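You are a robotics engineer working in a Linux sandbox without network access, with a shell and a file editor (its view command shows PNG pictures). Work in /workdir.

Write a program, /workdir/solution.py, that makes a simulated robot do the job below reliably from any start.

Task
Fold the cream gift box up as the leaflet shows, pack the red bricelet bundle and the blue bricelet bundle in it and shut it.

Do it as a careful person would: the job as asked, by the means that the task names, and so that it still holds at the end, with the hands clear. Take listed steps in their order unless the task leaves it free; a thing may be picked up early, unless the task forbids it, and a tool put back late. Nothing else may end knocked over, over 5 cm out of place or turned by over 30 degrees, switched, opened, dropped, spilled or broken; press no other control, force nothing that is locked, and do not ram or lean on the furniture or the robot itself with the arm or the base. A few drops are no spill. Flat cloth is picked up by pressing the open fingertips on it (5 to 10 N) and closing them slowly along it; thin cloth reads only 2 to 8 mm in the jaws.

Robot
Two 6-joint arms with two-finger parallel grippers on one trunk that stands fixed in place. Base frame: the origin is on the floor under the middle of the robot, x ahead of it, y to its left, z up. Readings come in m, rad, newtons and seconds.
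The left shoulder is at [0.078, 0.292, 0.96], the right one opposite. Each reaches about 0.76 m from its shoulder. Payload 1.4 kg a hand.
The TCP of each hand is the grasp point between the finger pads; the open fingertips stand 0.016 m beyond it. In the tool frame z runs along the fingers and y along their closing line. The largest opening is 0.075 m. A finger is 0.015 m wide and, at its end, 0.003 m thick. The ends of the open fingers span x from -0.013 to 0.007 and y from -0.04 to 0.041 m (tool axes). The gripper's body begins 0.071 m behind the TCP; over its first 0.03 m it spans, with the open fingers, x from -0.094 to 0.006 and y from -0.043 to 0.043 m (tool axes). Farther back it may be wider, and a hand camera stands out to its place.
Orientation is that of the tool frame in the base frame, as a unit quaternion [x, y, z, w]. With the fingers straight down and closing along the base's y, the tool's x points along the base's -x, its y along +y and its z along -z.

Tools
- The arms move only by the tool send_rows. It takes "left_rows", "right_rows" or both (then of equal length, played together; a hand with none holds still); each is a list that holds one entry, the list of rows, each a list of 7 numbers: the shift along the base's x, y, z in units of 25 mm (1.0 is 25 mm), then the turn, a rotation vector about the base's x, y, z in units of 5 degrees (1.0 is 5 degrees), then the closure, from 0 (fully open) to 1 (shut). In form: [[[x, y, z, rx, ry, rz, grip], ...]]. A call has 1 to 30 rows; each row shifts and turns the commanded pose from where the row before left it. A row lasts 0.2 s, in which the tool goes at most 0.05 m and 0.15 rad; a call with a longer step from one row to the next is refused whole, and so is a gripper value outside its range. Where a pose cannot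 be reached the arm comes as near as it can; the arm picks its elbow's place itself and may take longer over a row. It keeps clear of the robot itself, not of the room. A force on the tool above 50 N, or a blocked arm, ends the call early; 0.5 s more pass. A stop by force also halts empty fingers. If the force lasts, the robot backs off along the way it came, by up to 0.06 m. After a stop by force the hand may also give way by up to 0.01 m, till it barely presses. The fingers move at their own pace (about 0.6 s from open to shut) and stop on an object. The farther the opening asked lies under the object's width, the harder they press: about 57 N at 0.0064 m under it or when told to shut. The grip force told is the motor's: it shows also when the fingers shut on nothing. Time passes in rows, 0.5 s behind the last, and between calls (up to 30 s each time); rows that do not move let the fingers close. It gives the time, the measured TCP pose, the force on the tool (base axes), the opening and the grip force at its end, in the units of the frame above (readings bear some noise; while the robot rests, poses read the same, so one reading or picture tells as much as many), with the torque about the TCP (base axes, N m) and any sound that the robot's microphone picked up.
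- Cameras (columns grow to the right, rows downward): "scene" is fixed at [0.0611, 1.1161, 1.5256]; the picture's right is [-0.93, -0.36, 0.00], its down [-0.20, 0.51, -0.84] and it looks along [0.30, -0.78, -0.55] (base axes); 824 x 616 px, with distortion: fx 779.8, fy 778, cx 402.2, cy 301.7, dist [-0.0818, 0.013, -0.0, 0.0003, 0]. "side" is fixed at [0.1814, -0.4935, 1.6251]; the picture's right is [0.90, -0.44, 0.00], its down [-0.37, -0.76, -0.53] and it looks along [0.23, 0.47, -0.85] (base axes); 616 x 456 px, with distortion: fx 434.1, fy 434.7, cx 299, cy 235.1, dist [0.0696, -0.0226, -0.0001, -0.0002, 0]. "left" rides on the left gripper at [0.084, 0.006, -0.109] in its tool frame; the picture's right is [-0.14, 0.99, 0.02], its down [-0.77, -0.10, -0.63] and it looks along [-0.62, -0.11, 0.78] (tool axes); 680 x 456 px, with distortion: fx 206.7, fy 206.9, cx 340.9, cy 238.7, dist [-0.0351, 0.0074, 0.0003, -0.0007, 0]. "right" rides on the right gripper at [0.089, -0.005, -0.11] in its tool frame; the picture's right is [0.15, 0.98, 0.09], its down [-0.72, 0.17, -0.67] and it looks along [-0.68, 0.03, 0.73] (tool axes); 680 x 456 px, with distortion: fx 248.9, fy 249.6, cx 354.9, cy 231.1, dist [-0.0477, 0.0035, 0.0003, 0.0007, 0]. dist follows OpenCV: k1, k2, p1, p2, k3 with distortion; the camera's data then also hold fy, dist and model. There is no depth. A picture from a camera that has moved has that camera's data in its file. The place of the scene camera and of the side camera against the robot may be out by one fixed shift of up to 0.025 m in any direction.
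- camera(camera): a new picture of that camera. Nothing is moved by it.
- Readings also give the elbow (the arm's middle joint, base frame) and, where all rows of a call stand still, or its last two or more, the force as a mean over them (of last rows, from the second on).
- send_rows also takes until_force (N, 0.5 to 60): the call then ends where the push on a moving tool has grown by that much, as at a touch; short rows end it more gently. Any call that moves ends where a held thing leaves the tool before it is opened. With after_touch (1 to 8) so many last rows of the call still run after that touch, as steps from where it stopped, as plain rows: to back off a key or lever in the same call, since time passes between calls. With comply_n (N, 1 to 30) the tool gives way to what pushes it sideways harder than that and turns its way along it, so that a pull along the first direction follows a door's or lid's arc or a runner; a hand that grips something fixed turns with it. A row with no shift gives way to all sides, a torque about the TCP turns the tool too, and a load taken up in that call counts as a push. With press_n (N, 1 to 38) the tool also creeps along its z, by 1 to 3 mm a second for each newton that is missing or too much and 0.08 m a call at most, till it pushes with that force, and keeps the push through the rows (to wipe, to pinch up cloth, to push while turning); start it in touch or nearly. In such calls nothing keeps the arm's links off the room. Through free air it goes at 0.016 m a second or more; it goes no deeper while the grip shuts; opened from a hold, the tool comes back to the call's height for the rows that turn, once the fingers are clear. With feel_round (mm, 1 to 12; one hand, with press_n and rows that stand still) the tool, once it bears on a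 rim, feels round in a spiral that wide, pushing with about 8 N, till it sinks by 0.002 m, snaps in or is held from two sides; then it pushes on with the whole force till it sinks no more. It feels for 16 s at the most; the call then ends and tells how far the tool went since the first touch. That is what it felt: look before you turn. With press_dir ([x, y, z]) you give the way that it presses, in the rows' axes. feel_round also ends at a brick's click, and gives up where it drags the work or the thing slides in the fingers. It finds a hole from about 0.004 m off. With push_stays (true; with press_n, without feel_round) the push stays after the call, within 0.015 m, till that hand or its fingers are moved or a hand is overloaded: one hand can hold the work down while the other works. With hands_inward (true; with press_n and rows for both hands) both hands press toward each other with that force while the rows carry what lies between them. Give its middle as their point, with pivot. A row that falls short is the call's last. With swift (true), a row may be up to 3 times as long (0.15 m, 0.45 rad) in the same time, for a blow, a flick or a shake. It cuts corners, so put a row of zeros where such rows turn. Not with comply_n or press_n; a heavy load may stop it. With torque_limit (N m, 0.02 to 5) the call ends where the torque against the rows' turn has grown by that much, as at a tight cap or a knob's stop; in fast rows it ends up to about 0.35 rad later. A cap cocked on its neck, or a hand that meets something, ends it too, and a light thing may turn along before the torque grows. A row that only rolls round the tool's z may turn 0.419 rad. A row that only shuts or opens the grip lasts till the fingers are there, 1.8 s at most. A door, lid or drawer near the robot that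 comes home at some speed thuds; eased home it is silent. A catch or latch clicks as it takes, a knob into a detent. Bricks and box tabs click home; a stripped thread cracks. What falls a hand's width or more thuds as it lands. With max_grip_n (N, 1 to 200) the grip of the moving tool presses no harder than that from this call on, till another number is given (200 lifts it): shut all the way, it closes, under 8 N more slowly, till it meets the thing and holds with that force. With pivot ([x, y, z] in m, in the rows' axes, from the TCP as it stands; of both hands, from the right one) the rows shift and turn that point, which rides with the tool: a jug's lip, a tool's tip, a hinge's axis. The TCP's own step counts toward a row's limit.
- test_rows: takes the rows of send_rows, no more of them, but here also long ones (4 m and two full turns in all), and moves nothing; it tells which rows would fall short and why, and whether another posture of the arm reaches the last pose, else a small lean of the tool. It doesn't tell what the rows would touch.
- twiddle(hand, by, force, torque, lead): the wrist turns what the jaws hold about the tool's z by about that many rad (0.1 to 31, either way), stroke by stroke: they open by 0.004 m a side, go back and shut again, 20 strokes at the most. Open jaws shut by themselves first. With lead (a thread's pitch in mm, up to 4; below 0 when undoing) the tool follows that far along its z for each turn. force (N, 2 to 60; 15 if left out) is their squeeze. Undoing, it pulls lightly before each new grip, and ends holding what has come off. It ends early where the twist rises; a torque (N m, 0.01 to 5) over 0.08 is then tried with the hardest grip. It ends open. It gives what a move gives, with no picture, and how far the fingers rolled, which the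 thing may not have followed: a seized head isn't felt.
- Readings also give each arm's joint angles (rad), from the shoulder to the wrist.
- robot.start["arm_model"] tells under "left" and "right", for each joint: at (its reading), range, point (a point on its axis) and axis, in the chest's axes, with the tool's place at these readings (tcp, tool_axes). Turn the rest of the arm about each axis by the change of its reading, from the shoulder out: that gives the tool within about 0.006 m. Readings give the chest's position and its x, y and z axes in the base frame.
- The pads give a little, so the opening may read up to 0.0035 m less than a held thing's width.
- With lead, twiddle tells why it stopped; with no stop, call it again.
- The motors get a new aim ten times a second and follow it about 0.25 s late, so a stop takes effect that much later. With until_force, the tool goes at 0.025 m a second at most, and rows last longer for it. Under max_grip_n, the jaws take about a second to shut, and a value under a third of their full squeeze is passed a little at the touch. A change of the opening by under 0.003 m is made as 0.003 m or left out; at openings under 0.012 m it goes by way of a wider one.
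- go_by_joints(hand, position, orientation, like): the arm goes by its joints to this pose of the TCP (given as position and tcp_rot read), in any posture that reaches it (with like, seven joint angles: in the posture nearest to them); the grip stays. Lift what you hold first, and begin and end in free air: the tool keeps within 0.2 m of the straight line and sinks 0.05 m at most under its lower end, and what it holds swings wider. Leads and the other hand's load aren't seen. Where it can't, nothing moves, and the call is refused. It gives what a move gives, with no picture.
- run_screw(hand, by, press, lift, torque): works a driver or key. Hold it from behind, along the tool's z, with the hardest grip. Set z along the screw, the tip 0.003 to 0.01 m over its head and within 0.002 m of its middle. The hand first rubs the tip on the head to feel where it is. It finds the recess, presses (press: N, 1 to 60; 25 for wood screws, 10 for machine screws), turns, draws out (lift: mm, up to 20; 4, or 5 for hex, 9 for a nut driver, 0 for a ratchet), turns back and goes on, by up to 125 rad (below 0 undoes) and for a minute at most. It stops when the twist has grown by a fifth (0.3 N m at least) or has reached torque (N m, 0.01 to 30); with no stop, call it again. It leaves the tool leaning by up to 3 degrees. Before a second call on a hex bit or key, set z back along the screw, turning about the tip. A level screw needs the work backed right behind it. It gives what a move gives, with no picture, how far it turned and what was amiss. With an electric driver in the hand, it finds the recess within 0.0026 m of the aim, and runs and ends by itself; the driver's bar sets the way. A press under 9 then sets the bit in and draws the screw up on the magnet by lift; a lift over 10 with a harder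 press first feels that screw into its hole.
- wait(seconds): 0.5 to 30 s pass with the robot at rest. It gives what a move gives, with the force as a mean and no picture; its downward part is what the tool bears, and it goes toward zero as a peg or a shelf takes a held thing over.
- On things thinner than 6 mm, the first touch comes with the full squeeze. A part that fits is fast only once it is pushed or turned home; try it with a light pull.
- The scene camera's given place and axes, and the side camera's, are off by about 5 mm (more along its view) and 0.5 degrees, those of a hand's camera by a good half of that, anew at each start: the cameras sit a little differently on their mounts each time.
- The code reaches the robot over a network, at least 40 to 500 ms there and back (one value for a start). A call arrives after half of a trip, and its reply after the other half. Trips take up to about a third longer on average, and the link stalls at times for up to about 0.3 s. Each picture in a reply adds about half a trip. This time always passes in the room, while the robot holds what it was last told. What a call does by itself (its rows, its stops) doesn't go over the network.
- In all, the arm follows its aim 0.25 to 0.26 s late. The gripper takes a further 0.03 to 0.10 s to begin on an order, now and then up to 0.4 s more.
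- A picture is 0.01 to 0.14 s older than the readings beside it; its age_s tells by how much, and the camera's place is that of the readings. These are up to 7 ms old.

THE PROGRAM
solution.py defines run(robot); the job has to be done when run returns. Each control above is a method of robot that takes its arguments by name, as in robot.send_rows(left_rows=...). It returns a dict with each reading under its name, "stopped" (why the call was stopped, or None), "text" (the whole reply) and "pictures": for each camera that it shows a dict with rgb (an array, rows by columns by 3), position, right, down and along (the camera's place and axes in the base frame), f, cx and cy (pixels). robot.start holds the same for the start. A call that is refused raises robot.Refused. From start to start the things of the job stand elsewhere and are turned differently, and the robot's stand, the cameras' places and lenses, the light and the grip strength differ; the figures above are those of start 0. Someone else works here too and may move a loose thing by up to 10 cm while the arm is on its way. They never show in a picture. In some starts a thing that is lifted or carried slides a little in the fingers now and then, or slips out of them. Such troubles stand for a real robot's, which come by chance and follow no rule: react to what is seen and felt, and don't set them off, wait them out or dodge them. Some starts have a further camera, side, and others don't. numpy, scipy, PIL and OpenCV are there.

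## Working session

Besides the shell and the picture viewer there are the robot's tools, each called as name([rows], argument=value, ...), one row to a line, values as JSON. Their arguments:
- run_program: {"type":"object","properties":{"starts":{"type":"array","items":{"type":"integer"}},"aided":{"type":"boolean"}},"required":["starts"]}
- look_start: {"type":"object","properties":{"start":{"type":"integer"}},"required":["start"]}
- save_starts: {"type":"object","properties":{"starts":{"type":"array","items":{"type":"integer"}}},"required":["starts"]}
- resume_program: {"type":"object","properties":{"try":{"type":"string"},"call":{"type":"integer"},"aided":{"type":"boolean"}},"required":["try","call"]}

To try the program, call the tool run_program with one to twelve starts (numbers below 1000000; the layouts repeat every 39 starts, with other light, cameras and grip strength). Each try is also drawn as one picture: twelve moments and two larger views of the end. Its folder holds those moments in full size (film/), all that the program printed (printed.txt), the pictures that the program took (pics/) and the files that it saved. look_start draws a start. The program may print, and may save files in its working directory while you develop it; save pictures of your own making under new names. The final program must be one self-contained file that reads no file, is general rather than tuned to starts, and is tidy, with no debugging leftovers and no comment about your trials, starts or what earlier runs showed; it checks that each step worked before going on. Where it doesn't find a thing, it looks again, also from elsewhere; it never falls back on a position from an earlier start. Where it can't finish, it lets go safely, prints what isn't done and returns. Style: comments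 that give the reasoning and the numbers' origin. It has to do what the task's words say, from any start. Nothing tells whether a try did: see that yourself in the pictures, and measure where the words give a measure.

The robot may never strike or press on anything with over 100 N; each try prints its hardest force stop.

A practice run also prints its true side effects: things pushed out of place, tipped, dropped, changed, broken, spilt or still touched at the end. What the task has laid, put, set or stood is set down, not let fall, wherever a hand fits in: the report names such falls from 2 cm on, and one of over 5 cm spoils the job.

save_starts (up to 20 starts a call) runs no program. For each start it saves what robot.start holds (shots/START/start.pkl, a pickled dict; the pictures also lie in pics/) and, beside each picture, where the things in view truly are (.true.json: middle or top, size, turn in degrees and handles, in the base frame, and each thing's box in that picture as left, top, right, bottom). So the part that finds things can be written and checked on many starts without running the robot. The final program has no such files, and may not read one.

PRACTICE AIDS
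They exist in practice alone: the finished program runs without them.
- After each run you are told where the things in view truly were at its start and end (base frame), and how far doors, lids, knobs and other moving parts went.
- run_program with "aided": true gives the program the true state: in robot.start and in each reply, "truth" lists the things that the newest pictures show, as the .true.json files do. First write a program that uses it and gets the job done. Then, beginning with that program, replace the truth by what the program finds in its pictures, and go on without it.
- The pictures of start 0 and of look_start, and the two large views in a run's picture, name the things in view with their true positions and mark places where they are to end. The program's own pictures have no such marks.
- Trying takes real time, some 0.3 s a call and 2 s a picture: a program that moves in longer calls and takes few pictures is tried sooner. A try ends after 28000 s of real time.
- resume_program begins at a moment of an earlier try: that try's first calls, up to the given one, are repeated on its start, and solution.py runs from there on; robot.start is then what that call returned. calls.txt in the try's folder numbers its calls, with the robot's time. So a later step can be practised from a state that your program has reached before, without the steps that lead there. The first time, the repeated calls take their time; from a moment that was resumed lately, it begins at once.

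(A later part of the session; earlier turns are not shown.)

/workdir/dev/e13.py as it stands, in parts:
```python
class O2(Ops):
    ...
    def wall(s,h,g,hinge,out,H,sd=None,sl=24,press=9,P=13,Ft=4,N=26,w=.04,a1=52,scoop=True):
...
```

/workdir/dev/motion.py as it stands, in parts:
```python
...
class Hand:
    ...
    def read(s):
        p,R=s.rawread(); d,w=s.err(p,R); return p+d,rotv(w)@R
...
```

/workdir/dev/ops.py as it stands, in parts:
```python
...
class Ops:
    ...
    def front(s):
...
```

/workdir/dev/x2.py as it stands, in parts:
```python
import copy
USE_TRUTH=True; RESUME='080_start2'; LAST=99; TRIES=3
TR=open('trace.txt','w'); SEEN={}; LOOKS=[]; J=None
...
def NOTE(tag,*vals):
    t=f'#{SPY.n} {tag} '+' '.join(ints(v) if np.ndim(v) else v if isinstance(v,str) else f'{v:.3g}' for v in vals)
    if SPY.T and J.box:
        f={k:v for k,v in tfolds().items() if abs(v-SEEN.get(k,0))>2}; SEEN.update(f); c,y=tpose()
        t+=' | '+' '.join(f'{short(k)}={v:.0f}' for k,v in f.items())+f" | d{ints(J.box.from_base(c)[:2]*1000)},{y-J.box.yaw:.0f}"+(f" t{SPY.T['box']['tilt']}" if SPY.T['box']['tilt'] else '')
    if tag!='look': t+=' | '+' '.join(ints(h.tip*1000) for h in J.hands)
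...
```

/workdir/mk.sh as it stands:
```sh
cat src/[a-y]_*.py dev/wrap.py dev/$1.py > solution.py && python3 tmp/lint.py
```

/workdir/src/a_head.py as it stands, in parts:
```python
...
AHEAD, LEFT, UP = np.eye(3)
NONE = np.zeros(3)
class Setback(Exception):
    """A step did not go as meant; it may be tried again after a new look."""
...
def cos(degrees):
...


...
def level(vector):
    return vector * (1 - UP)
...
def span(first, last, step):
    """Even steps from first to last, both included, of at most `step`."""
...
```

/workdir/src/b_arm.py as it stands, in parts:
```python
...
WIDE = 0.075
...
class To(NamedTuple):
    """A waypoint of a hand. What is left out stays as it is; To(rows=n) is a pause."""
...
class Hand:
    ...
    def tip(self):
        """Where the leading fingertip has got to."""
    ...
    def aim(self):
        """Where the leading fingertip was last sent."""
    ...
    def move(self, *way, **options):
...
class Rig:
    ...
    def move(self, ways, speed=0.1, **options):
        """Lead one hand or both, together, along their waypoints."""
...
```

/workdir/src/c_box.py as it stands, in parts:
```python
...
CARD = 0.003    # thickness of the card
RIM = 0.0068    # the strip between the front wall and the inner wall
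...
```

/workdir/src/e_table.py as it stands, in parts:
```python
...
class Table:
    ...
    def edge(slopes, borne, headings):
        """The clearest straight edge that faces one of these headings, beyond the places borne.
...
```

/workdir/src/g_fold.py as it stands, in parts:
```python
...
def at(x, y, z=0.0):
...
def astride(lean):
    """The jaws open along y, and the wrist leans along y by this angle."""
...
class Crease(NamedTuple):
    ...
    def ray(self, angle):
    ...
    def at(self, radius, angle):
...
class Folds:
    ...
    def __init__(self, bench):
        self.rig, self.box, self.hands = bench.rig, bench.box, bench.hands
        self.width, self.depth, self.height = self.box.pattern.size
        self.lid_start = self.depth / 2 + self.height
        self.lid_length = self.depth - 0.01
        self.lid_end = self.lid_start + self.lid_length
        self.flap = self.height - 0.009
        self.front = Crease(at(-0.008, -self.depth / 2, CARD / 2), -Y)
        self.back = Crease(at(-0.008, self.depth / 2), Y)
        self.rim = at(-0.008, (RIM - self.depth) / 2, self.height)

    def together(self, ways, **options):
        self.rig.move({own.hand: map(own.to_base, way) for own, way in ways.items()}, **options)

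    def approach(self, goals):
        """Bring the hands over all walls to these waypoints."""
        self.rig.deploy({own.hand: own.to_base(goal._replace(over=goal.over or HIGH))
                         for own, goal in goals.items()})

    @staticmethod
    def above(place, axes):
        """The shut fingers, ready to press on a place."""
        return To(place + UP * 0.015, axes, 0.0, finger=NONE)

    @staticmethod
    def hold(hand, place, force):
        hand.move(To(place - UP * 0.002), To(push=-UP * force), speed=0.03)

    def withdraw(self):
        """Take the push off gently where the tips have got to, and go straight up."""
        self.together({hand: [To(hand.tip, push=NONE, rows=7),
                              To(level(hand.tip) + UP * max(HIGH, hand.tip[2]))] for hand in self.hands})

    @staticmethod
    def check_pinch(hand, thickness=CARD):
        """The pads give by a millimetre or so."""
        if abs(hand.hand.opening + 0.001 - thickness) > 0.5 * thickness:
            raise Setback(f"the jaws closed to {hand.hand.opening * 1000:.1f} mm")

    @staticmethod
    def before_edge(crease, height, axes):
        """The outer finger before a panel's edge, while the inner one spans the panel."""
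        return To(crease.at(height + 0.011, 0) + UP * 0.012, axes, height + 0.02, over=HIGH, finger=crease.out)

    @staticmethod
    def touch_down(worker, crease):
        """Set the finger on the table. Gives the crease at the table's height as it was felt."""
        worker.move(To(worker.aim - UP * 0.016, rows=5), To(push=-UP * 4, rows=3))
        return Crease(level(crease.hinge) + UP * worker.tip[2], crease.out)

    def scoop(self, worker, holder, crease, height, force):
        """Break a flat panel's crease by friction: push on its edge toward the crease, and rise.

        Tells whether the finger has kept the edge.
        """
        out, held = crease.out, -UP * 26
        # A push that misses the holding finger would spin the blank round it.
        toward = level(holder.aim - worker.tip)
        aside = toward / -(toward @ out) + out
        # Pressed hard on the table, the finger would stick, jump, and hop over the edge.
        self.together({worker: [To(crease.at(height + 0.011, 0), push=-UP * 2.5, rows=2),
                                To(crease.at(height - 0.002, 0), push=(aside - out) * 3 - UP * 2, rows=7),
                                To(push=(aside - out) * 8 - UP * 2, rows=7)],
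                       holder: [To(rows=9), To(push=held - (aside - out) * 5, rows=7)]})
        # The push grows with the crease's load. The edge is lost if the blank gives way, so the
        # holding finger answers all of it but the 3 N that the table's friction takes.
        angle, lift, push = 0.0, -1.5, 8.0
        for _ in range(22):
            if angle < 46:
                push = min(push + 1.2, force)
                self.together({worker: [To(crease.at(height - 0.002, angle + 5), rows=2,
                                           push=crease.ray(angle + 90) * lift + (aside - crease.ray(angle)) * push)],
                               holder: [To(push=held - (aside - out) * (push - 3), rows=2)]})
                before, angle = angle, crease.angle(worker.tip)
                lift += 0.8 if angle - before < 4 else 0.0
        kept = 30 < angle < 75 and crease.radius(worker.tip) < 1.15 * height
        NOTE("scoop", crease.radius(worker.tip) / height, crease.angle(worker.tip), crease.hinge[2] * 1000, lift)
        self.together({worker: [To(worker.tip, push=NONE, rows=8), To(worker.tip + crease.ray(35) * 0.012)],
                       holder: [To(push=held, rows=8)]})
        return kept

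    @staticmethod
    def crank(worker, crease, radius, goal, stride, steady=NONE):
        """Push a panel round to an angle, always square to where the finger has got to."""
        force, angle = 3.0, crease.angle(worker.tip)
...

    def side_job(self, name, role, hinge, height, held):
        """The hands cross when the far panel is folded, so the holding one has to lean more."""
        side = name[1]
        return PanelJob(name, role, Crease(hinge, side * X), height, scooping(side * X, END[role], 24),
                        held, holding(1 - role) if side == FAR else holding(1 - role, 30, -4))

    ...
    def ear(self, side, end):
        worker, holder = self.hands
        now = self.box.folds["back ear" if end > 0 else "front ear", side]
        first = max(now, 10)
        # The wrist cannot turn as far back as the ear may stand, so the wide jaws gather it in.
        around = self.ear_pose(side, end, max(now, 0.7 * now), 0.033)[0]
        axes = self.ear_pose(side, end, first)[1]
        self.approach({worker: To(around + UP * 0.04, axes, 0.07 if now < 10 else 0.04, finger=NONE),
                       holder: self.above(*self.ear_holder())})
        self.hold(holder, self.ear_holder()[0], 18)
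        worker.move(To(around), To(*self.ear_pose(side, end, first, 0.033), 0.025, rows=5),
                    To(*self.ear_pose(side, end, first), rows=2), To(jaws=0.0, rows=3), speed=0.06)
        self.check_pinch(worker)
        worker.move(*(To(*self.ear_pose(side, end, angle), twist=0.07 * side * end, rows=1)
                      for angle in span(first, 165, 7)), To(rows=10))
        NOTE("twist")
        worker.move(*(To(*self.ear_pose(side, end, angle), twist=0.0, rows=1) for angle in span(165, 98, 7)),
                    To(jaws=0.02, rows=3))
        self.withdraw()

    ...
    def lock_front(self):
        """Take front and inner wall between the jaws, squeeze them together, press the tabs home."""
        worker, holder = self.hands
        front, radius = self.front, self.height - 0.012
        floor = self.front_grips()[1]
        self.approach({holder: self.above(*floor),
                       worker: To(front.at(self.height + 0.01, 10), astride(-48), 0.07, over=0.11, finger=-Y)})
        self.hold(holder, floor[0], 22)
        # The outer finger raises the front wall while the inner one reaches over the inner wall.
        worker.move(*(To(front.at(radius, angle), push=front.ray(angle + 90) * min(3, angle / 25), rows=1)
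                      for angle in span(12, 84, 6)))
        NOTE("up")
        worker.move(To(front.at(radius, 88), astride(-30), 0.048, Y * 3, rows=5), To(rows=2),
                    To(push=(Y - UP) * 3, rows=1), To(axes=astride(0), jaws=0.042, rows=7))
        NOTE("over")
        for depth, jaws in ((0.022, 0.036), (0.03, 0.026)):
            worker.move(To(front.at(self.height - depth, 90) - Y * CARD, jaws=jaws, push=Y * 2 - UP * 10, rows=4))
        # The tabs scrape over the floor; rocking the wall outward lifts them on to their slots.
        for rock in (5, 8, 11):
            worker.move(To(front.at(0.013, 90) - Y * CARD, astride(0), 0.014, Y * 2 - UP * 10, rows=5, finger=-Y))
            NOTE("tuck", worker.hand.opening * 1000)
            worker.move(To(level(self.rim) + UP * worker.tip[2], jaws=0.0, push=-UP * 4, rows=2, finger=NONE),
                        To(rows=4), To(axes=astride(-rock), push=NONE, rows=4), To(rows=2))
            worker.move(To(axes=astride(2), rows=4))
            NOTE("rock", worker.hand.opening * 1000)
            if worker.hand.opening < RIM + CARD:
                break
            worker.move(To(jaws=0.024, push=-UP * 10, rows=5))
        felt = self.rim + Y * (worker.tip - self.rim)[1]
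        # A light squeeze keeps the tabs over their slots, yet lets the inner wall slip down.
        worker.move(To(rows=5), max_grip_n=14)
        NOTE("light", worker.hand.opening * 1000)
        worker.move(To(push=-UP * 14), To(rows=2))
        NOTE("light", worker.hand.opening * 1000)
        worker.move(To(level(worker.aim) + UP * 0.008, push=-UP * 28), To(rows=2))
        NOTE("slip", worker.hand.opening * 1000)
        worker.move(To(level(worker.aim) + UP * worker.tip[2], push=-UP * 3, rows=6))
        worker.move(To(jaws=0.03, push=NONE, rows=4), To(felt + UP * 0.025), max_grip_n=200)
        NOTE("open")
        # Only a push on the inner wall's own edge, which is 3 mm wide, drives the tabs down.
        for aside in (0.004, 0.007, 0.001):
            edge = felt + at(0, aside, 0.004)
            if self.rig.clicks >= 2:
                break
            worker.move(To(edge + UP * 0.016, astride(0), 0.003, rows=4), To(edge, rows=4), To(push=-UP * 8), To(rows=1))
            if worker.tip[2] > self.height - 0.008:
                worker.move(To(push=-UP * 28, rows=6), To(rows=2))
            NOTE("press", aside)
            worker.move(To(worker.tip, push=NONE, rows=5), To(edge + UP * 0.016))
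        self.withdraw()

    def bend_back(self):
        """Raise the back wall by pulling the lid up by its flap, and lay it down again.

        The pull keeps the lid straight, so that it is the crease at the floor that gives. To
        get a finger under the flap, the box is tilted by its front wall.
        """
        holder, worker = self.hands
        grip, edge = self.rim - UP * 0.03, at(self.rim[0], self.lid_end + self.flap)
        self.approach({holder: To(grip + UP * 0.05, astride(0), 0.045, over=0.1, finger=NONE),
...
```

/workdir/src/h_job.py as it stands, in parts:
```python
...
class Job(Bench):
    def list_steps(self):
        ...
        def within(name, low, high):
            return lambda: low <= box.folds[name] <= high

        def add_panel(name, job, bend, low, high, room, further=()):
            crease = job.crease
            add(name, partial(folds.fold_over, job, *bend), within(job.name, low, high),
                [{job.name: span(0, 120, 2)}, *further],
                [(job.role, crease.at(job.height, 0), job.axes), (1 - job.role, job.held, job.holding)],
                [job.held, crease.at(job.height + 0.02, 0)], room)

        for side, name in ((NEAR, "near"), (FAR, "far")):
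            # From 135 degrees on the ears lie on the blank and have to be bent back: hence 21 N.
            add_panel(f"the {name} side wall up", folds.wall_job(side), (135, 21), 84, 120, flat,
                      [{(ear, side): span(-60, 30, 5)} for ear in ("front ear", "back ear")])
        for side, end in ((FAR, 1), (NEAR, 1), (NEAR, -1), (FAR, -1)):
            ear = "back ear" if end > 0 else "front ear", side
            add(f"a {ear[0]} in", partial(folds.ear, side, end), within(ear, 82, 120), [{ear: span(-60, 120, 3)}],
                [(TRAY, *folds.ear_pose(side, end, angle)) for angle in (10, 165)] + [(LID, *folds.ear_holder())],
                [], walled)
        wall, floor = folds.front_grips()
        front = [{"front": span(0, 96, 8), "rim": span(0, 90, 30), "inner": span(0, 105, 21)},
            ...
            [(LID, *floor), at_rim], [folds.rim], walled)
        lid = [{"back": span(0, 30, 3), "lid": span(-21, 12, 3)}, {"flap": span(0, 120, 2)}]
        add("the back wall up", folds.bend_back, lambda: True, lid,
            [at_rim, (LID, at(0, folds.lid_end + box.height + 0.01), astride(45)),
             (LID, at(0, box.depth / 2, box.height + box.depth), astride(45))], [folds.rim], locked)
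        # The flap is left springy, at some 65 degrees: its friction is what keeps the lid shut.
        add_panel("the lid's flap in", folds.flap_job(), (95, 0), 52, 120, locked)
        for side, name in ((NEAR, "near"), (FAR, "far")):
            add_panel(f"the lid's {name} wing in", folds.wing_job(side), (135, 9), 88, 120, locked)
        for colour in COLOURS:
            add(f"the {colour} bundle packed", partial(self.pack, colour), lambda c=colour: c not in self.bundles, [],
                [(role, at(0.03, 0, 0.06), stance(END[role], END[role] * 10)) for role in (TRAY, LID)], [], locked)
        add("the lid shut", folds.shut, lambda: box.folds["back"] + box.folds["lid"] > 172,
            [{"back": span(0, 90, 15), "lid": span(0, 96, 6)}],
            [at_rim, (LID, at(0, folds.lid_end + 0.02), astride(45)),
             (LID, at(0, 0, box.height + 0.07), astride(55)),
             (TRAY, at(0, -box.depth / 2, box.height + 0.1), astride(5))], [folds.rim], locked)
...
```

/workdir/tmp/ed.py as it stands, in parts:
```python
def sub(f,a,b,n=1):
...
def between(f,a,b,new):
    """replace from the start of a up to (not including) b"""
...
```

```bash
cd /workdir && cat tmp/sum.py tmp/lv2.py tmp/ed.py && head -60 runs/082_start2/trace.txt
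```

```text
# compact summary of traces: python3 tmp/sum.py 080 [081..]
import sys,glob,re
for pat in sys.argv[1:]:
  for d in sorted(glob.glob(f'/workdir/runs/{pat}*')):
    out=[]
    for l in open(d+'/trace.txt'):
        l=l.rstrip(); p=[x.strip() for x in l.split('|')]; w=l.split()
        if l.startswith('=='): out.append(f'[{w[1]}{w[-1]}]')
        elif 'HEARD' in l: out.append('click' if 'click' in l else l.strip())
        elif '>>' in l: out.append('!!'+(l.split(': ',1)[-1] if 'short by' not in l else l[l.find('[')+2:][:5]+l[l.find('('):][:60]).replace('not yet as it should be','NY').replace('a move ended early','').strip())
        elif l[:1]!='#': pass
        elif w[1]=='survey': out.append(p[0].split(' ',2)[2])
        elif w[1]=='scoop': out.append('s'+w[3].split('.')[0])
        elif w[1]=='look':
            t=dict(x.split('=') for x in p[1].split()) if len(p)>1 else {}
            e=[f"{k}{v}"+(f"/{t[k]}" if k in t else '') for k,v in (x.split('~') for x in w if '~' in x)]
            dd=[int(x) for x in p[2].split()[0][1:].split(',')] if len(p)>2 else [0]
            q=float(w[2][1:])
            out.append(' '.join(e+([p[2]] if max(map(abs,dd))>4 else [])+([w[2]] if q<.25 else [])) or '.')
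        elif w[1] in('grip','rake','aside','press','slipped','fix'): out.append(w[1]+(w[2] if w[2]!='|' else ''))
    t=open(d+'/printed.txt').read()
    print(d.split('/')[-1],' '.join(out),t[t.find('Traceback'):] if 'Error' in t else '')
# per-call log in the TRUE start box frame: python3 tmp/lv2.py run a b
import sys,pickle,glob
exec(open('/workdir/tmp/off.py').read())
run=sys.argv[1]; a,b=int(sys.argv[2]),int(sys.argv[3])
L=pickle.load(open(f'/workdir/runs/{run}/log.pkl','rb'))
S=sorted((pickle.load(open(f,'rb')) for f in glob.glob(f'/workdir/runs/{run}/state*.pkl')),key=lambda d:d['n']); d=S[0]
n0=d['n'] if L[0][2]['time']>1 else 0
class R: start=L[0][2]
rig=Rig(R)
for h,x in zip(rig.hands,d['hands']): vars(h).update(x)
g=d['g']; mine=lambda p:g[0]+yawed(g[1])@(np.array(p)-g[2]); way=d['box']['way']; T={}; last={}; ref=None
I=lambda v:','.join(str(int(round(x))) for x in np.ravel(v))
for i,(name,kw,r) in enumerate(L):
    n=i+n0
    for t in r.get('truth',[]):
        if 'cream gift box' in t['name']: T[t['name'][15:] or 'box']=t
    if not a<=n<=b or name=='camera': continue
    rig.reply=r; c=mine([*T['box']['centre'][:2],g[2][2]]); y=wrapped(T['box']['yaw']+g[1],180); A=yawed(y)*[1,way,1]
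    if ref is None: ref=c,y,A
    s=f"#{n} t{r['time']:.0f} box {I((c-ref[0])[:2]@ref[2][:2,:2]*1000)},{y-ref[1]:.0f}"+(f" t{T['box']['tilt']}" if T['box']['tilt'] else '')
    for h in rig.hands[::-way]:
        tcp,ax=h.corrected(*h.reading()); w=h.opening
        s+=f" |{h.name[0]} "+' '.join(I((tcp+ax@[0,f*w/2,FINGERTIP]-c)@A*1000) for f in((-1,1) if w>.012 else (0,)))+f" w{w*1000:.0f} F{I(np.array(r[h.name+'_wrist_force'])@A)}"
    f={k:t['now'] for k,t in T.items() if 'now' in t and abs(t['now']-last.get(k,0))>1.5}; last.update(f)
    print(s,'|',' '.join(f"{''.join(w[0] for w in k.split())}={v:.0f}" for k,v in f.items()),r.get('stopped') or '')
def sub(f,a,b,n=1):
    f='/workdir/'+f; s=open(f).read(); assert s.count(a)>=1,(f,a); assert n!=1 or s.count(a)==1,(f,a,s.count(a)); open(f,'w').write(s.replace(a,b))
def between(f,a,b,new):
    """replace from the start of a up to (not including) b"""
    f='/workdir/'+f; s=open(f).read(); assert s.count(a)==1,(f,a,s.count(a)); i=s.index(a); j=s.index(b,i+len(a)) if b else len(s); open(f,'w').write(s[:i]+new+s[j:])
== 0 the near side wall up #72
#78 grip 48.7 |  | d0,0,0 | -93,-334,1 310,286,172
#80 above 48.7 |  | d0,0,0 | -249,-485,15 310,286,172
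#81 down 48.4 |  | d0,0,0 | -249,-484,1 310,286,172
#90 look q0.33 357,93,39 |  | d0,-1,0
#101 look q0.34 408,5,12 |  | d-1,-1,1
#120 scoop 0.928 50.6 -1.91 7.3 | nW=42 | d0,-1,1 | -115,-14,31 42,22,-14
#132 pressed 162 0.705 | nW=160 nFE=-78 nBE=-78 | d0,-1,1 | -57,-10,8 46,24,-12
#141 look q0.35 408,5,12 nW~96 nFE~-40 nBE~-50 | nW=94 nFE=-42 nBE=-42 | d-1,0,1
== 1 the far side wall up #141
#152 look q0.34 394,-163,4 |  | d1,2,0
#173 scoop 0.882 58.9 -2.74 6.5 | fW=53 | d2,-2,0 | 109,-9,32 -56,27,-12
#187 pressed 159 0.562 | fW=144 fFE=-22 fBE=-22 | d2,-2,0 | 63,-13,6 -62,28,-15
#196 look q0.35 396,-167,4 fW~86 fFE~-10 fBE~-10 | fW=85 fFE=-9 fBE=-9 | d0,2,0
== 2 a back ear in #196
#202 twist  | fW=89 fBE=161 | d0,2,0 | 74,49,29 -6,219,-8
#211 look q0.34 395,-165,4 fBE~93 | fW=85 fBE=93 | d0,1,0
== 3 a back ear in #211
#217 twist  | nW=91 nBE=165 | d0,1,0 | -77,44,27 -5,217,-8
#226 look q0.35 395,-165,4 nBE~96 | nBE=94 | d0,1,0
== 4 a front ear in #226
#232 twist  | nFE=165 | d0,1,0 | -77,-45,27 -6,220,-8
#241 look q0.36 395,-167,4 nFE~93 | nFE=94 | d1,3,0
== 5 a front ear in #241
#247 twist  | fW=89 fFE=158 | d1,3,0 | 72,-46,26 -6,219,-8
#256 look q0.37 395,-167,4 fFE~93 | fW=85 fFE=91 | d1,2,0
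== 6 the front wall up #256
#259 tilt 2.2 | nW=88 | d-6,1,0 t3 | -9,-211,9 -90,13,43
#264 up  | front=90 rim=6 inner=5 | d-5,1,0 | -7,-81,77 -10,40,-7
#275 over  | front=80 rim=92 inner=11 fW=89 fFE=89 | d-5,1,0 | -8,-55,42 -10,40,-7
#284 look q0.40 390,-164,4 front~46 rim~30 inner~0 | front=52 rim=52 inner=2 nW=90 fW=85 | d0,-2,0
== 7 the inner wall's tabs home #284
#288 up  | front=91 fFE=94 | d0,-2,0 | -9,-89,34 -9,38,-7
#289 over  | front=88 rim=34 inner=79 | d0,-1,0 | -8,-88,33 -9,38,-7
#292 tuck 41.8 | front=84 rim=4 inner=115 fFE=89 | d0,-1,0 | -9,-84,29 -9,38,-7
#294 rock 41.5 | front=81 fW=88 | d0,-2,0 | -8,-78,32 -10,38,-7
#296 tuck 41.5 |  | d0,-2,0 | -9,-86,29 -9,38,-7
#298 rock 41.5 | front=79 rim=8 inner=117 fW=90 | d0,-2,0 | -8,-80,31 -10,38,-7
#300 tuck 41.5 | nFE=91 | d0,-2,0 | -8,-88,28 -9,38,-7
#302 rock 41.5 | fFE=95 | d0,-2,0 | -8,-80,32 -10,38,-7
#304 light 41.8 | rim=13 inner=112 | d0,-2,0 | -9,-80,30 -9,38,-7
#305 light 42.2 |  | d0,-2,0 | -9,-80,29 -9,38,-7
  >> the inner wall's tabs home: stopped in row 7 (right hand): the force on the tool passed its limit at 83 N (the readings are from after the stop); the commanded pose is now the measured one
#308 fix step 0.993 | front=52 rim=28 inner=70 fW=85 fFE=89 | d1,5,0 | -25,-79,90 -1,44,119
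#309 fix step 31 |  | d1,5,0 | -24,-79,90 -2,63,114
#317 look q0.42 390,-164,4 front~56 rim~0 inner~0 |  | d1,5,0
#321 up  | front=85 | d1,5,0 | -12,-87,40 -8,38,-7
#322 over  | front=91 rim=35 inner=76 fFE=92 | d1,5,0 | -11,-82,34 -8,38,-7
#325 tuck 11.8 | rim=59 inner=117 fW=88 fFE=90 | d1,5,0 | -17,-87,5 -8,38,-7
#327 rock 8.4 | rim=65 | d1,5,0 | -17,-81,4 -8,38,-7
#328 light 9 |  | d1,5,0 | -17,-81,4 -8,38,-7
#329 light 9 | inner=114 | d1,5,0 | -18,-81,2 -8,38,-7
#330 slip 9 |  | d1,5,0 | -18,-82,1 -8,38,-7
  >> the inner wall's tabs home: stopped in row 8 (left hand): the force on the tool passed its limit at 61 N (the readings are from after the stop); the commanded pose is now the measured one
#334 fix step 5.04 | front=49 rim=29 inner=70 fW=85 | d-3,10,0 | -15,-73,116 -5,50,120
#335 fix step 8.41 |  | d-3,10,0 | -15,-73,116 -6,69,115
#343 look q0.46 387,-158,4 front~48 rim~60 inner~42 |  | d0,4,1
#347 up  | front=85 | d0,4,1 | -12,-87,39 -10,39,-7
#348 over  | front=91 rim=35 inner=76 fFE=92 | d0,4,1 | -11,-83,34 -10,39,-7
#351 tuck 13.9 | rim=58 inner=115 fW=88 fFE=90 | d0,4,1 | -17,-86,3 -10,39,-7
```

```bash
cd /workdir && python3 tmp/lv2.py 082_start2 118 134 | cut -c1-170; python3 tmp/lv2.py 082_start2 170 189 | cut -c1-170; grep -h "pressed" runs/080_*/trace.txt runs/076*/trace.txt | cut -c1-70
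```

```text
#118 t291 box 0,0,0 |r -54,-14,31 -120,-13,23 w67 F-15,-2,-2 |l 43,22,-14 w0 F13,0,25 | ls=30 
#119 t293 box 0,0,0 |r -53,-14,32 -119,-13,25 w67 F-14,-1,0 |l 43,22,-14 w0 F12,0,23 | ls=33 
#120 t294 box 1,0,0 |r -49,-14,39 -116,-13,31 w67 F-15,-3,0 |l 42,22,-14 w0 F12,-1,24 | ls=42 
#121 t297 box 1,0,0 |r -59,-12,44 -124,-12,38 w66 F5,2,-2 |l 47,25,-11 w0 F-1,1,25 | ls=19 
#122 t299 box 0,0,0 |r -81,-9,19 -146,-9,13 w66 F0,-1,2 |l 48,25,-11 w0 F-1,2,25 |  
#123 t302 box 0,0,0 |r -81,-11,4 -146,-10,-2 w66 F0,0,9 |l 48,25,-11 w0 F0,0,25 |  
#124 t308 box 1,0,0 |r -65,-8,33 -104,-8,30 w39 F-11,-1,4 |l 46,24,-12 w0 F7,-1,25 | ls=67 
#125 t309 box 1,0,0 |r -64,-8,34 -103,-7,31 w39 F0,1,4 |l 46,24,-12 w0 F7,-1,25 | ls=68 
#126 t311 box 1,0,0 |r -63,-8,34 -103,-7,31 w39 F-7,0,4 |l 46,24,-12 w0 F7,-2,25 |  
#127 t312 box 1,0,0 |r -48,-8,38 -88,-7,33 w39 F-10,-2,1 |l 46,24,-12 w0 F6,-2,25 | ls=87 
#128 t314 box 1,0,0 |r -31,-8,35 -70,-8,30 w39 F-11,-1,2 |l 46,24,-12 w0 F7,-2,25 | ls=119 
#129 t316 box 1,0,0 |r -24,-8,28 -63,-8,23 w39 F-11,-2,5 |l 46,24,-12 w0 F7,-3,26 | lfe=-2 ls=136 lbe=-2 
#130 t317 box 1,0,0 |r -22,-8,25 -62,-8,21 w39 F-10,-2,10 |l 46,24,-12 w0 F7,-3,24 | lfe=-9 ls=139 lbe=-9 
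#131 t320 box 1,0,0 |r -19,-9,17 -59,-9,13 w39 F-7,0,23 |l 46,24,-12 w0 F7,-2,24 | lfe=-40 ls=151 lbe=-40 
#132 t324 box 1,0,0 |r -18,-9,12 -56,-9,8 w39 F-6,1,21 |l 46,24,-12 w0 F7,-2,25 | lfe=-78 ls=160 lbe=-78 
#133 t329 box 1,0,0 |r -62,-8,64 -100,-8,60 w39 F0,-1,-2 |l 51,23,-6 w0 F-2,2,15 | lfe=-42 ls=94 lbe=-42 
#134 t332 box 0,0,0 |r -59,-6,90 -97,-6,86 w39 F0,-1,-3 |l 51,22,86 w0 F3,0,-4 |  
#170 t410 box 0,0,0 |r 122,-8,18 56,-8,25 w66 F16,-2,-2 |l -58,29,-12 w0 F-9,2,26 | lfe=-42 ls=94 rs=26 lbe=-42 
#171 t412 box 0,0,0 |r 121,-8,19 55,-8,27 w66 F16,-2,-1 |l -58,29,-12 w0 F-10,3,28 | rs=28 
#172 t413 box 0,0,0 |r 118,-8,25 52,-8,32 w66 F14,-2,1 |l -58,29,-12 w0 F-9,2,27 | rs=37 
#173 t414 box 0,0,0 |r 107,-9,32 41,-9,41 w66 F13,-2,5 |l -58,29,-12 w0 F-8,2,27 | rs=53 
#174 t417 box 0,0,0 |r 119,-6,44 54,-6,50 w65 F-7,-1,1 |l -67,28,-15 w0 F3,-2,24 | rs=32 
#175 t420 box 0,0,0 |r 145,-12,12 80,-11,19 w65 F0,0,2 |l -67,28,-15 w0 F2,-3,26 |  
#176 t422 box 0,0,0 |r 143,-12,-3 79,-12,4 w65 F-4,0,7 |l -67,28,-15 w0 F2,-2,25 |  
#177 t428 box 0,0,0 |r 88,-11,21 49,-10,26 w40 F9,-2,-3 |l -64,30,-15 w0 F-5,0,27 | rs=83 
#178 t430 box 0,0,0 |r 87,-11,21 48,-11,25 w40 F10,0,-3 |l -64,30,-15 w0 F-4,1,27 | rs=85 
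#179 t431 box 0,0,0 |r 86,-11,21 47,-11,25 w40 F8,-1,-4 |l -64,30,-15 w0 F-3,0,27 |  
#180 t433 box 0,0,0 |r 83,-11,21 43,-11,25 w40 F13,-1,-3 |l -64,30,-15 w0 F-3,0,27 | rs=92 
#181 t435 box 0,0,0 |r 81,-11,21 41,-11,24 w40 F11,-1,-1 |l -64,30,-15 w0 F-4,0,26 | rs=98 
#182 t436 box 0,0,0 |r 75,-11,19 35,-11,23 w40 F13,-1,-3 |l -64,30,-15 w0 F-5,-1,27 | rs=113 
#183 t438 box 0,0,0 |r 70,-11,17 31,-11,20 w40 F11,-1,0 |l -64,30,-15 w0 F-3,-1,26 | rs=127 
#184 t440 box 0,0,0 |r 68,-11,15 29,-11,18 w40 F9,0,4 |l -64,30,-15 w0 F-4,0,26 | rs=134 
#185 t441 box 0,0,0 |r 68,-11,14 29,-11,17 w40 F9,-1,5 |l -64,30,-15 w0 F-3,-1,26 |  
#186 t444 box 0,0,0 |r 62,-12,7 22,-12,10 w40 F5,-1,19 |l -64,30,-15 w0 F-5,0,26 | rbe=-14 rfe=-15 rs=142 
#187 t447 box 0,0,0 |r 61,-12,6 22,-12,10 w40 F5,0,19 |l -64,30,-15 w0 F-4,0,25 | rbe=-22 rfe=-22 rs=144 
#188 t452 box 0,0,0 |r 103,-10,57 64,-10,61 w39 F-4,0,-3 |l -60,23,-5 w0 F-1,3,17 | rbe=-9 rfe=-9 rs=85 
#189 t456 box 0,-1,0 |r 105,-9,86 66,-9,90 w39 F-1,1,-2 |l -59,24,84 w0 F0,1,-3 |  
#126 pressed -179 1.12 | nW=46 | d0,-1,1 | -33,-26,-4 44,23,-8
#155 pressed 162 0.615 | nW=160 nFE=-76 nBE=-76 | d-1,-2,0 | -59,-12,6
#233 pressed 164 0.894 | fW=161 fFE=-79 fBE=-78 | d3,-2,1 | 45,-12,5 -
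#460 pressed 97.8 0.778 | flap=94 | d2,1,0 t8 | -8,185,-10 5,275,27
#482 pressed 176 0.867 | nG=5 | d1,2,0 t8 | 38,191,-12 -48,224,1
#516 pressed 169 0.966 | nG=172 | d1,2,-0 t8 | 39,189,-11 -45,219,6
#554 pressed 178 2.24 | fG=78 | d1,3,0 t2 | -53,185,-15 -7,228,1
#582 pressed 163 0.539 | fG=167 | d2,2,0 t3 | -53,184,-15 62,221,3
#682 pressed  |  | d3,-5,0 | -5,-12,68 1,79,31
#736 pressed  | lid=79 flap=89 | d17,-10,-6 | -1,-4,66 3,81,33
#832 pressed  | back=55 | d0,-29,3 | -1,-3,49 1,79,33
#134 pressed -178 0.771 | nW=5 | d4,-3,1 | -48,-32,-2 47,22,-5
#169 pressed 165 0.951 | nW=161 nFE=-79 nBE=-79 | d4,-3,1 | -40,-13,11
#236 pressed 164 0.86 | fW=161 fFE=-79 fBE=-79 | d2,-6,-0 | 45,-16,8 -
#423 pressed 95.7 0.812 | flap=96 | d-2,2,-0 t8 | -12,190,-7 1,297,30
#450 pressed 170 0.947 | nG=172 | d-2,4,-0 t8 | 32,211,-10 -43,238,7
#488 pressed 168 1.07 | fG=172 | d3,5,-0 t1 | -53,206,-14 39,244,6
#577 pressed  | lid=91 flap=12 | d1,0,-1 | -18,-22,50 -12,90,33
#637 pressed  | back=46 flap=-8 nW=89 nBE=144 nG=159 fW=89 fBE=145 fG=
#121 pressed 162 0.899 | nW=161 nFE=-79 nBE=-79 | d1,-1,2 | -48,-9,10 
#160 pressed 167 1.01 | fW=161 fFE=-79 fBE=-79 | d1,-1,0 | 42,-12,7 -6
#299 pressed 99.2 0.862 | flap=98 | d1,4,0 t9 | -9,196,-8 4,295,25
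#327 pressed 177 0.917 | nG=53 | d2,4,-0 t9 | 38,214,-9 -49,251,-2
#357 pressed 167 0.63 | nG=170 | d1,4,1 t9 | 39,215,-9 -60,238,2
#389 pressed 176 1.34 | fG=0 | d0,5,-0 t2 | -54,213,-13 33,244,-3
#423 pressed 177 2.3 | fG=76 | d1,3,-0 t2 | -55,211,-15 -4,248,-2
#453 pressed 156 0.569 | fG=156 | d1,3,-0 t3 | -55,211,-15 64,243,2
#544 pressed  | back=90 lid=87 flap=22 | d3,3,-2 | -10,-18,48 -1,92,33
#603 pressed  | back=90 lid=87 flap=23 | d23,-7,-11 | -13,-18,48 5,88,
#664 pressed  |  | d18,-148,-4 | -10,-4,47 1,85,41
#84 pressed 164 0.83 | nW=161 nFE=-78 nBE=-78 | d2,-1,0 | -35,-11,10 3
#120 pressed 166 0.863 | fW=161 fFE=-78 fBE=-78 | d1,-2,-1 | 33,-13,6 
#248 pressed 106 0.788 | flap=105 | d-1,2,-0 t9 | -12,196,-9 0,284,25
#269 pressed 177 0.845 | nG=3 | d0,3,-0 t9 | 25,208,-12 -35,237,-2
#301 pressed 170 0.756 | nG=172 | d0,2,-0 t9 | 25,208,-12 -39,229,2
#337 pressed 169 0.798 | fG=172 | d0,5,-1 t1 | -45,204,-16 38,232,2
#400 pressed  |  | d-5,-16,-0 | 0,-48,52 -1,68,40
#431 pressed  |  | d0,-17,1 | 1,-48,52 -1,71,40
#462 pressed  |  | d1,-1,0 | 2,-48,52 0,69,42
```

```bash
cd /workdir && for r in 080_start0 080_start1 080_start2; do sed -n '/^== 6/,/^== 8/p' runs/$r/trace.txt | grep -v "tilt\|light\| up " | cut -d'|' -f1,2,4 | cut -c1-100; done
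```

```text
#313 look q0.32 420,-157,0 |  
#324 look q0.33 420,-149,-1 |  
#334 over  | rim=52 inner=10 | -6,-64,52 -4,30,-4
#343 look q0.39 417,-151,-2 front~50 rim~30 inner~0 | front=51 rim=27 inner=2 
  >> the front wall up: not yet as it should be
#350 look q0.38 416,-151,-2 front~50 rim~30 inner~0 |  
#360 over  | rim=86 inner=9 | -5,-66,45 -3,30,-4
#369 look q0.37 417,-154,-2 front~52 rim~30 inner~0 | front=52 rim=48 inner=2 
== 7 the inner wall's tabs home #369
#374 over  | rim=87 inner=10 | -9,-78,39 -7,31,-4
#377 tuck 18.5 | rim=93 inner=68 nW=91 nFE=90 fFE=90 | -11,-77,13 -6,31,-4
#378 rock 13.4 | rim=76 inner=95 | -9,-75,15 -7,31,-4
#379 rock 13.2 | rim=72 inner=99 | -10,-73,15 -7,31,-4
#382 slip 13.9 |  | -14,-74,7 -6,31,-4
#384 open  | front=52 rim=56 inner=59 | -4,-72,74 -7,31,-4
#386 press 0.004 | rim=49 inner=74 nFE=94 fFE=94 | -12,-67,42 -6,31,-4
#389 press 0.007 | nFE=98 fFE=98 | -12,-64,42 -6,31,-4
#392 press 0.001 | rim=54 inner=68 nFE=96 fFE=96 | -12,-72,41 -6,31,-4
#395 press 0.01 | rim=50 inner=73 | -12,-61,42 -6,31,-4
#404 look q0.42 416,-154,-2 front~50 rim~60 inner~42 | rim=52 inner=59 
  >> the inner wall's tabs home: not yet as it should be
#411 look q0.41 416,-155,-2 front~50 rim~60 inner~42 |  
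#416 over  | front=91 | -8,-77,35 -6,32,-4
#419 tuck 15.4 | rim=74 inner=96 nFE=90 fFE=90 | -13,-78,5 -6,32,-4
#420 rock 8.8 | rim=68 inner=112 | -12,-76,6 -6,32,-4
#421 rock 8.4 | rim=71 inner=109 | -13,-75,6 -6,32,-4
  >>    HEARD 424 click, click
#424 slip 9.2 | rim=80 inner=101 | -15,-75,1 -5,32,-4
#426 open  |  | -7,-75,73 -6,32,-4
#434 look q0.38 416,-155,-2 front~88 rim~90 inner~63 |  
#316 look q0.35 412,-166,-4 |  
#326 over  | front=75 rim=92 inner=15 | -11,-61,44 -4,38,-3
#335 look q0.39 410,-166,-5 front~48 rim~30 inner~0 | front=49 rim=52 inner=2 
== 7 the inner wall's tabs home #335
#340 over  | rim=93 inner=7 | -15,-89,39 -4,37,-3
  >> the inner wall's tabs home: a move ended early (stopped in row 4 (right hand): the held thing l
  >>    HEARD 350 thud
#363 look q0.44 347,-183,2 front~48 rim~60 inner~21 | front=51 rim=57 inner=25 nFE=89 fFE=90 
#374 look q0.41 412,-184,-2 |  
#379 over  | front=90 rim=76 inner=29 | -14,-86,39 -6,40,-3
#382 tuck 17.3 | rim=85 inner=78 | -16,-86,15 -6,39,-4
#383 rock 8.9 | rim=69 inner=111 | -15,-85,16 -6,39,-3
#384 rock 8.5 | rim=73 inner=107 | -15,-84,16 -6,39,-3
  >>    HEARD 387 click, click
#387 slip 9.5 | rim=81 inner=100 | -20,-85,9 -6,39,-4
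#389 open  |  | -11,-85,78 -6,39,-3
#397 look q0.41 413,-181,-2 front~84 rim~90 inner~105 |  
#239 over  | front=73 rim=95 inner=12 | -7,-63,43 -8,37,-7
#248 look q0.40 391,-162,4 front~48 rim~30 inner~0 | front=48 rim=53 inner=1 
== 7 the inner wall's tabs home #248
#253 over  | rim=94 inner=8 | -7,-86,35 -7,37,-7
#256 tuck 17.7 | rim=91 inner=70 nW=91 nFE=90 | -9,-86,15 -7,37,-7
#257 rock 9.6 | rim=70 inner=108 fFE=90 | -9,-85,18 -7,37,-7
#258 rock 8.4 | inner=111 | -9,-84,17 -7,37,-7
  >>    HEARD 261 click, click
#261 slip 9.3 | rim=80 inner=101 | -14,-84,10 -7,37,-7
#263 open  |  | -6,-82,74 -7,37,-7
#271 look q0.43 388,-160,4 front~84 rim~90 inner~84 |  
```

```bash
cd /workdir && cat > tmp/p1.py <<'EOF'
exec(open('/workdir/tmp/ed.py').read())
G='src/g_fold.py'
sub(G,'''        Tells whether the finger has kept the edge.
''','''        Gives the angle at which the panel stays, some 30 degrees back, or 0 if the edge was lost.
''')
sub(G,"        return kept\n","        return max(angle - 30, 10) if kept else 0\n")
between(G,"    @staticmethod\n    def crank","    def side_job",'''    @staticmethod
    def crank(worker, crease, radius, goal, stride, steady=None):
        """Push a panel round to an angle, always square to where the finger has got to.

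        A further push is either `steady`, or drags the finger along the panel to its radius.
        """
        force, angle = 3.0, crease.angle(worker.tip)
        for _ in range(20):
            if angle >= goal:
                return
            drag = crease.ray(angle) * np.clip(500 * (radius - crease.radius(worker.tip)), -4, 4)
            worker.move(To(crease.at(radius, angle + stride), rows=3,
                           push=crease.ray(angle + 100) * force + (drag if steady is None else steady)))
            before, angle = angle, crease.angle(worker.tip)
            if angle - before < 0.4 * stride:
                force = min(force + 1.5, 14)

    def fold_over(self, job, goal, moment=0.0):
        """Bend a panel till the finger is at `goal`, then press it on down with this moment."""
        worker, holder = self.hands[job.role], self.hands[1 - job.role]
        crease, height = job.crease, job.height
        ready = self.before_edge(crease, height, job.axes)
        self.approach({worker: ready, holder: self.above(job.held, job.holding)})
        self.hold(holder, job.held, 26)
        raised = self.box.folds[job.name]
        # The pad holds about half of its push sideways; a slip, too, leaves the crease softer.
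        for push in np.array([0.6, 0.66, 0.72]) / height:
            if raised < 10:
                raised = self.scoop(worker, holder, self.touch_down(worker, crease), height, push)
                worker.move(ready, speed=0.15)
        if raised < 10:
            raise Setback("the finger slips off the panel's edge")
        crease = self.touch_down(worker, crease)
        # The edge now stands off the table and meets the pad 16 mm up; it rolls on the pad
        # till the fingertip lies against the panel.
        radius, lower, first = height - 0.014, 0.016 * crease.ray(82), np.clip(raised, 20, 40)
        self.together({worker: [To(crease.at(height, first) - lower + crease.out * 0.017, push=NONE, rows=3),
                                To(crease.at(height, first) - lower, push=-crease.out * 6, rows=6)]
                       + [To(crease.at(height, angle) - lower, rows=1,
                             jaws=np.interp(angle, [first, 70], [height + 0.02, 0.04]),
                             push=crease.ray(angle + 90) * 4 - crease.ray(angle) * 6 * cos(angle))
                          for angle in span(first + 2, 82, 5)],
                       holder: [To(rows=3), To(push=crease.out * 4 - UP * 26, rows=6)]})
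        self.crank(worker, crease, radius, goal, 15 if moment else 8)
        lever = crease.radius(worker.tip)
        if moment:
            worker.move(To(crease.at(radius, 164), push=crease.ray(254) * min(moment / min(lever, radius), 30)))
        worker.move(To(rows=12))
        NOTE("pressed", crease.angle(worker.tip), lever / height)
        # With the panel under it, the finger stays at least 10 degrees over the floor.
        self.felt[job.name] += crease.angle(worker.tip) < min(goal + 45, 173) and lever < 1.2 * height
        self.together({worker: [To(worker.tip, push=NONE)]
                       + [To(crease.at(radius, angle)) for angle in span(goal - 10, 70, 25)]
                       + [To(crease.at(height + 0.015, 75))],
                       holder: [To(push=-UP * 14, rows=5)]}, speed=0.05)
        self.withdraw()

''')
sub(G,'''        self.rim = at(-0.008, (RIM - self.depth) / 2, self.height)
''','''        self.rim = at(-0.008, (RIM - self.depth) / 2, self.height)
        self.felt = dict.fromkeys(self.box.folds, 0)  # how often a crease has felt rightly folded
''')
sub(G,'''        now = self.box.folds["back ear" if end > 0 else "front ear", side]
''','''        name = "back ear" if end > 0 else "front ear", side
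        now = self.box.folds[name]
''')
sub(G,'''        NOTE("twist")
''','''        NOTE("twist")
        self.check_pinch(worker)
        self.felt[name] += 1
''')
between(G,"        # The outer finger raises the front wall while","    def bend_back",'''        # The outer finger raises the front wall while the inner one reaches over the inner wall.
        # The wall stays short of upright, so that the narrow rim does not come to sit on an ear.
        worker.move(*(To(front.at(radius, angle), push=front.ray(angle + 90) * min(2, angle / 35), rows=1)
                      for angle in span(12, 72, 6)))
        NOTE("up")
        worker.move(To(front.at(radius, 76), astride(-30), 0.048, Y * 2, rows=5), To(rows=2),
                    To(push=Y * 2 - UP * 3, rows=1), To(axes=astride(0), jaws=0.042, rows=7))
        NOTE("over")
        # Once its crease is broken, the inner wall no longer holds the hand up.
        worker.move(To(front.at(self.height - 0.022, 84), push=Y * 2 - UP * 2, rows=3))
        push = Y * 2 - UP * (10 if worker.tip[2] > worker.aim[2] + 0.003 else 3)
        NOTE("probe", push)
        for depth, jaws in ((0.022, 0.036), (0.03, 0.026)):
            worker.move(To(front.at(self.height - depth, 90) - Y * CARD, jaws=jaws, push=push, rows=4))
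            NOTE("tuck", worker.hand.opening * 1000)
        # The tabs scrape over the floor; rocking the wall outward lifts them on to their slots.
        for rock in (5, 8, 11):
            worker.move(To(front.at(0.016, 90) - Y * CARD, astride(0), 0.014, push, rows=5, finger=-Y))
            NOTE("tuck", worker.hand.opening * 1000)
            if worker.hand.opening > 0.03:
                raise Setback("the inner wall is caught on an ear")
            worker.move(To(level(self.rim) + UP * worker.tip[2], jaws=0.0, push=-UP * 4, rows=2, finger=NONE),
                        To(rows=4), To(axes=astride(-rock), push=NONE, rows=4), To(rows=2))
            worker.move(To(axes=astride(2), rows=4))
            NOTE("rock", worker.hand.opening * 1000)
            if worker.hand.opening < RIM + CARD:
                break
            worker.move(To(jaws=0.024, push=push, rows=5))
        else:
            raise Setback("the tabs stick on the floor")
        # A light squeeze keeps the tabs over their slots, while the pad drags the inner wall down.
        worker.move(To(rows=5), max_grip_n=14)
        for force in (14, 22, 28, 33):
            if self.rig.clicks < 2 and worker.tip[2] > CARD:
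                worker.move(To(level(worker.aim) + UP * worker.tip[2], push=-UP * force), To(rows=2))
                NOTE("slip", force)
        worker.move(To(level(worker.aim) + UP * worker.tip[2], push=-UP * 3, rows=6))
        worker.move(To(jaws=WIDE, push=NONE, rows=8), max_grip_n=200)
        NOTE("open")
        self.withdraw()

''')
H='src/h_job.py'
sub(H,"have to be bent back: hence 21 N.","have to be bent back: hence 0.75 N m.")
sub(H,"(135, 21), 84, 120","(135, 0.75), 87, 120")
sub(H,"(135, 9), 88","(135, 0.3), 88")
sub(H,"            return lambda: low <= box.folds[name] <= high","            return lambda: folds.felt[name] and low <= box.folds[name] <= high")
EOF
python3 tmp/p1.py && sed -i "s/RESUME='080_start2'/RESUME='082_start2'/; s/LAST=99/LAST=8/" dev/x2.py && sh mk.sh x2; cat tmp/t6.py tmp/looks.py; ls -l --time-style=full-iso runs/080_start0 | head -20
```

```text
attr? folds update 933
attr? folds update 2058
attr? folds values 1786
attr? folds items 933
exec(open('/workdir/tmp/looks.py').read())
def short(k): return (('n' if k[1]<0 else 'f')+{'wall':'W','wing':'G','front ear':'FE','back ear':'BE'}[k[0]]) if isinstance(k,tuple) else k
for run in sys.argv[1:]:
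  L=Looks(run); out=[]
  for k in range(len(L.recs)):
    if 'tf' not in L.recs[k]: continue
    b,V,r=L.get(k,False); B=Bench(L.R); B.box=b; B.box_views=lambda *a:V; t=time.time()
    try: B.look(*r['creases'])
    except Setback: out.append('LOST')
    ks=dict.fromkeys(k for c in r['creases'] for k in c)
    out.append(f"{k}:q{Tracker(b,V).quality():.2f} e{norm(b.centre-r['tp'][0])*1000:.0f} "+' '.join(f"{short(q)} {b.folds[q]:.0f}/{r['tf'].get(q,np.nan):.0f}" for q in ks))
  print(run,'; '.join(out))
exec(open('/workdir/tmp/off.py').read())
class Looks:
    """offline access to the looks of a run"""
    def __init__(s,run):
        s.R=Replay(run); s.recs=pickle.load(open(s.R.dir+'/looks.pkl','rb'))
        s.d=d=min((pickle.load(open(f,'rb')) for f in glob.glob(s.R.dir+'/state*.pkl')),key=lambda d:d['n']); s.n0=d['n'] if s.R.start['time']>1 else 0
        s.rig=Rig(s.R); s.rig.fixed_cameras=d['fixed']
        for h,x in zip(s.rig.hands,d['hands']): vars(h).update(x)
    def get(s,k,truth=True):
        r=s.recs[k]; s.R.i=next(i for i in s.R.cams if i>r['n']-s.n0)-1; s.rig.reply=s.R.log[s.R.i][2]; V=[View(s.rig,n) for n in('left','right',*s.rig.fixed_cameras)]
        b=Box(Pattern(*s.d['size']),NONE,0); b.way=s.d['box']['way']; b.centre,b.yaw,b.folds=r['centre'],r['yaw'],dict(r['folds'])
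        if truth: b.centre,b.yaw=r['tp']; b.folds.update(r['tf'])
        return b,V,r
def overlay(b,V,size=(480,360),dots=True):
    fr=b.frames(b.folds); P,_=b.edges(fr); out=[]
    for v in V:
        px=v.project(b.to_base(P)); ok=(v.shows(px)&b.in_sight(fr,P,b.from_base(v.origin)))[0]; px=px[0]
        lo,hi=np.maximum(px.min(0)-15,0),np.minimum(px.max(0)+15,v.rgb.shape[1::-1]); k=min(np.array(size)/(hi-lo))
        im=cv2.warpAffine(v.rgb,np.array([[k,0,-k*lo[0]],[0,k,-k*lo[1]]]),size,flags=cv2.INTER_CUBIC)
        if dots:
            for p in px[ok]: cv2.circle(im,tuple(np.rint((p-lo)*k).astype(int)),1,(255,0,0),-1)
        out.append(im)
    return out
def grid(ims,cols,f='/workdir/tmp/m.png'):
    ims=ims+[ims[0]*0]*(-len(ims)%cols); cv2.imwrite(f,np.vstack([np.hstack(ims[i:i+cols]) for i in range(0,len(ims),cols)])[...,::-1])
total 21284
-rw-r--r-- 1 agent agent   18138 1970-01-01 00:00:00.000000000 +0000 calls.txt
drwxr-xr-x 2 agent agent    4096 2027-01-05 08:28:04.926149813 +0000 film
-rw-r--r-- 1 agent agent 1489212 1970-01-01 00:00:00.000000000 +0000 film.png
-rw-r--r-- 1 agent agent 4499031 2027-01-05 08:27:31.554148593 +0000 log.pkl
-rw-r--r-- 1 agent agent   28567 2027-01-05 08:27:31.510796692 +0000 looks.pkl
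drwxr-xr-x 2 agent agent   20480 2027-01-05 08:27:30.274464515 +0000 pics
-rw-r--r-- 1 agent agent     400 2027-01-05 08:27:31.502148591 +0000 printed.txt
-rw-r--r-- 1 agent agent  106040 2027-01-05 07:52:08.305239955 +0000 solution.py
-rw-r--r-- 1 agent agent 1039057 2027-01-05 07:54:41.477448915 +0000 state0.pkl
-rw-r--r-- 1 agent agent 1039052 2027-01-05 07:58:39.412632373 +0000 state1.pkl
-rw-r--r-- 1 agent agent 1039058 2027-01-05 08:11:56.358459131 +0000 state10.pkl
-rw-r--r-- 1 agent agent 1039058 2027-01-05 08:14:15.436084151 +0000 state11.pkl
-rw-r--r-- 1 agent agent 1039058 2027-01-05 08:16:36.248943468 +0000 state12.pkl
-rw-r--r-- 1 agent agent 1038941 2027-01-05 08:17:40.713836126 +0000 state13.pkl
-rw-r--r-- 1 agent agent 1038823 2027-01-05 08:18:27.222770964 +0000 state14.pkl
-rw-r--r-- 1 agent agent 1039030 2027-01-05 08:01:44.719376458 +0000 state2.pkl
-rw-r--r-- 1 agent agent 1039031 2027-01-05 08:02:32.477723571 +0000 state3.pkl
-rw-r--r-- 1 agent agent 1039031 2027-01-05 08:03:11.738637301 +0000 state4.pkl
-rw-r--r-- 1 agent agent 1039031 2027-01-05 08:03:55.881445600 +0000 state5.pkl
```

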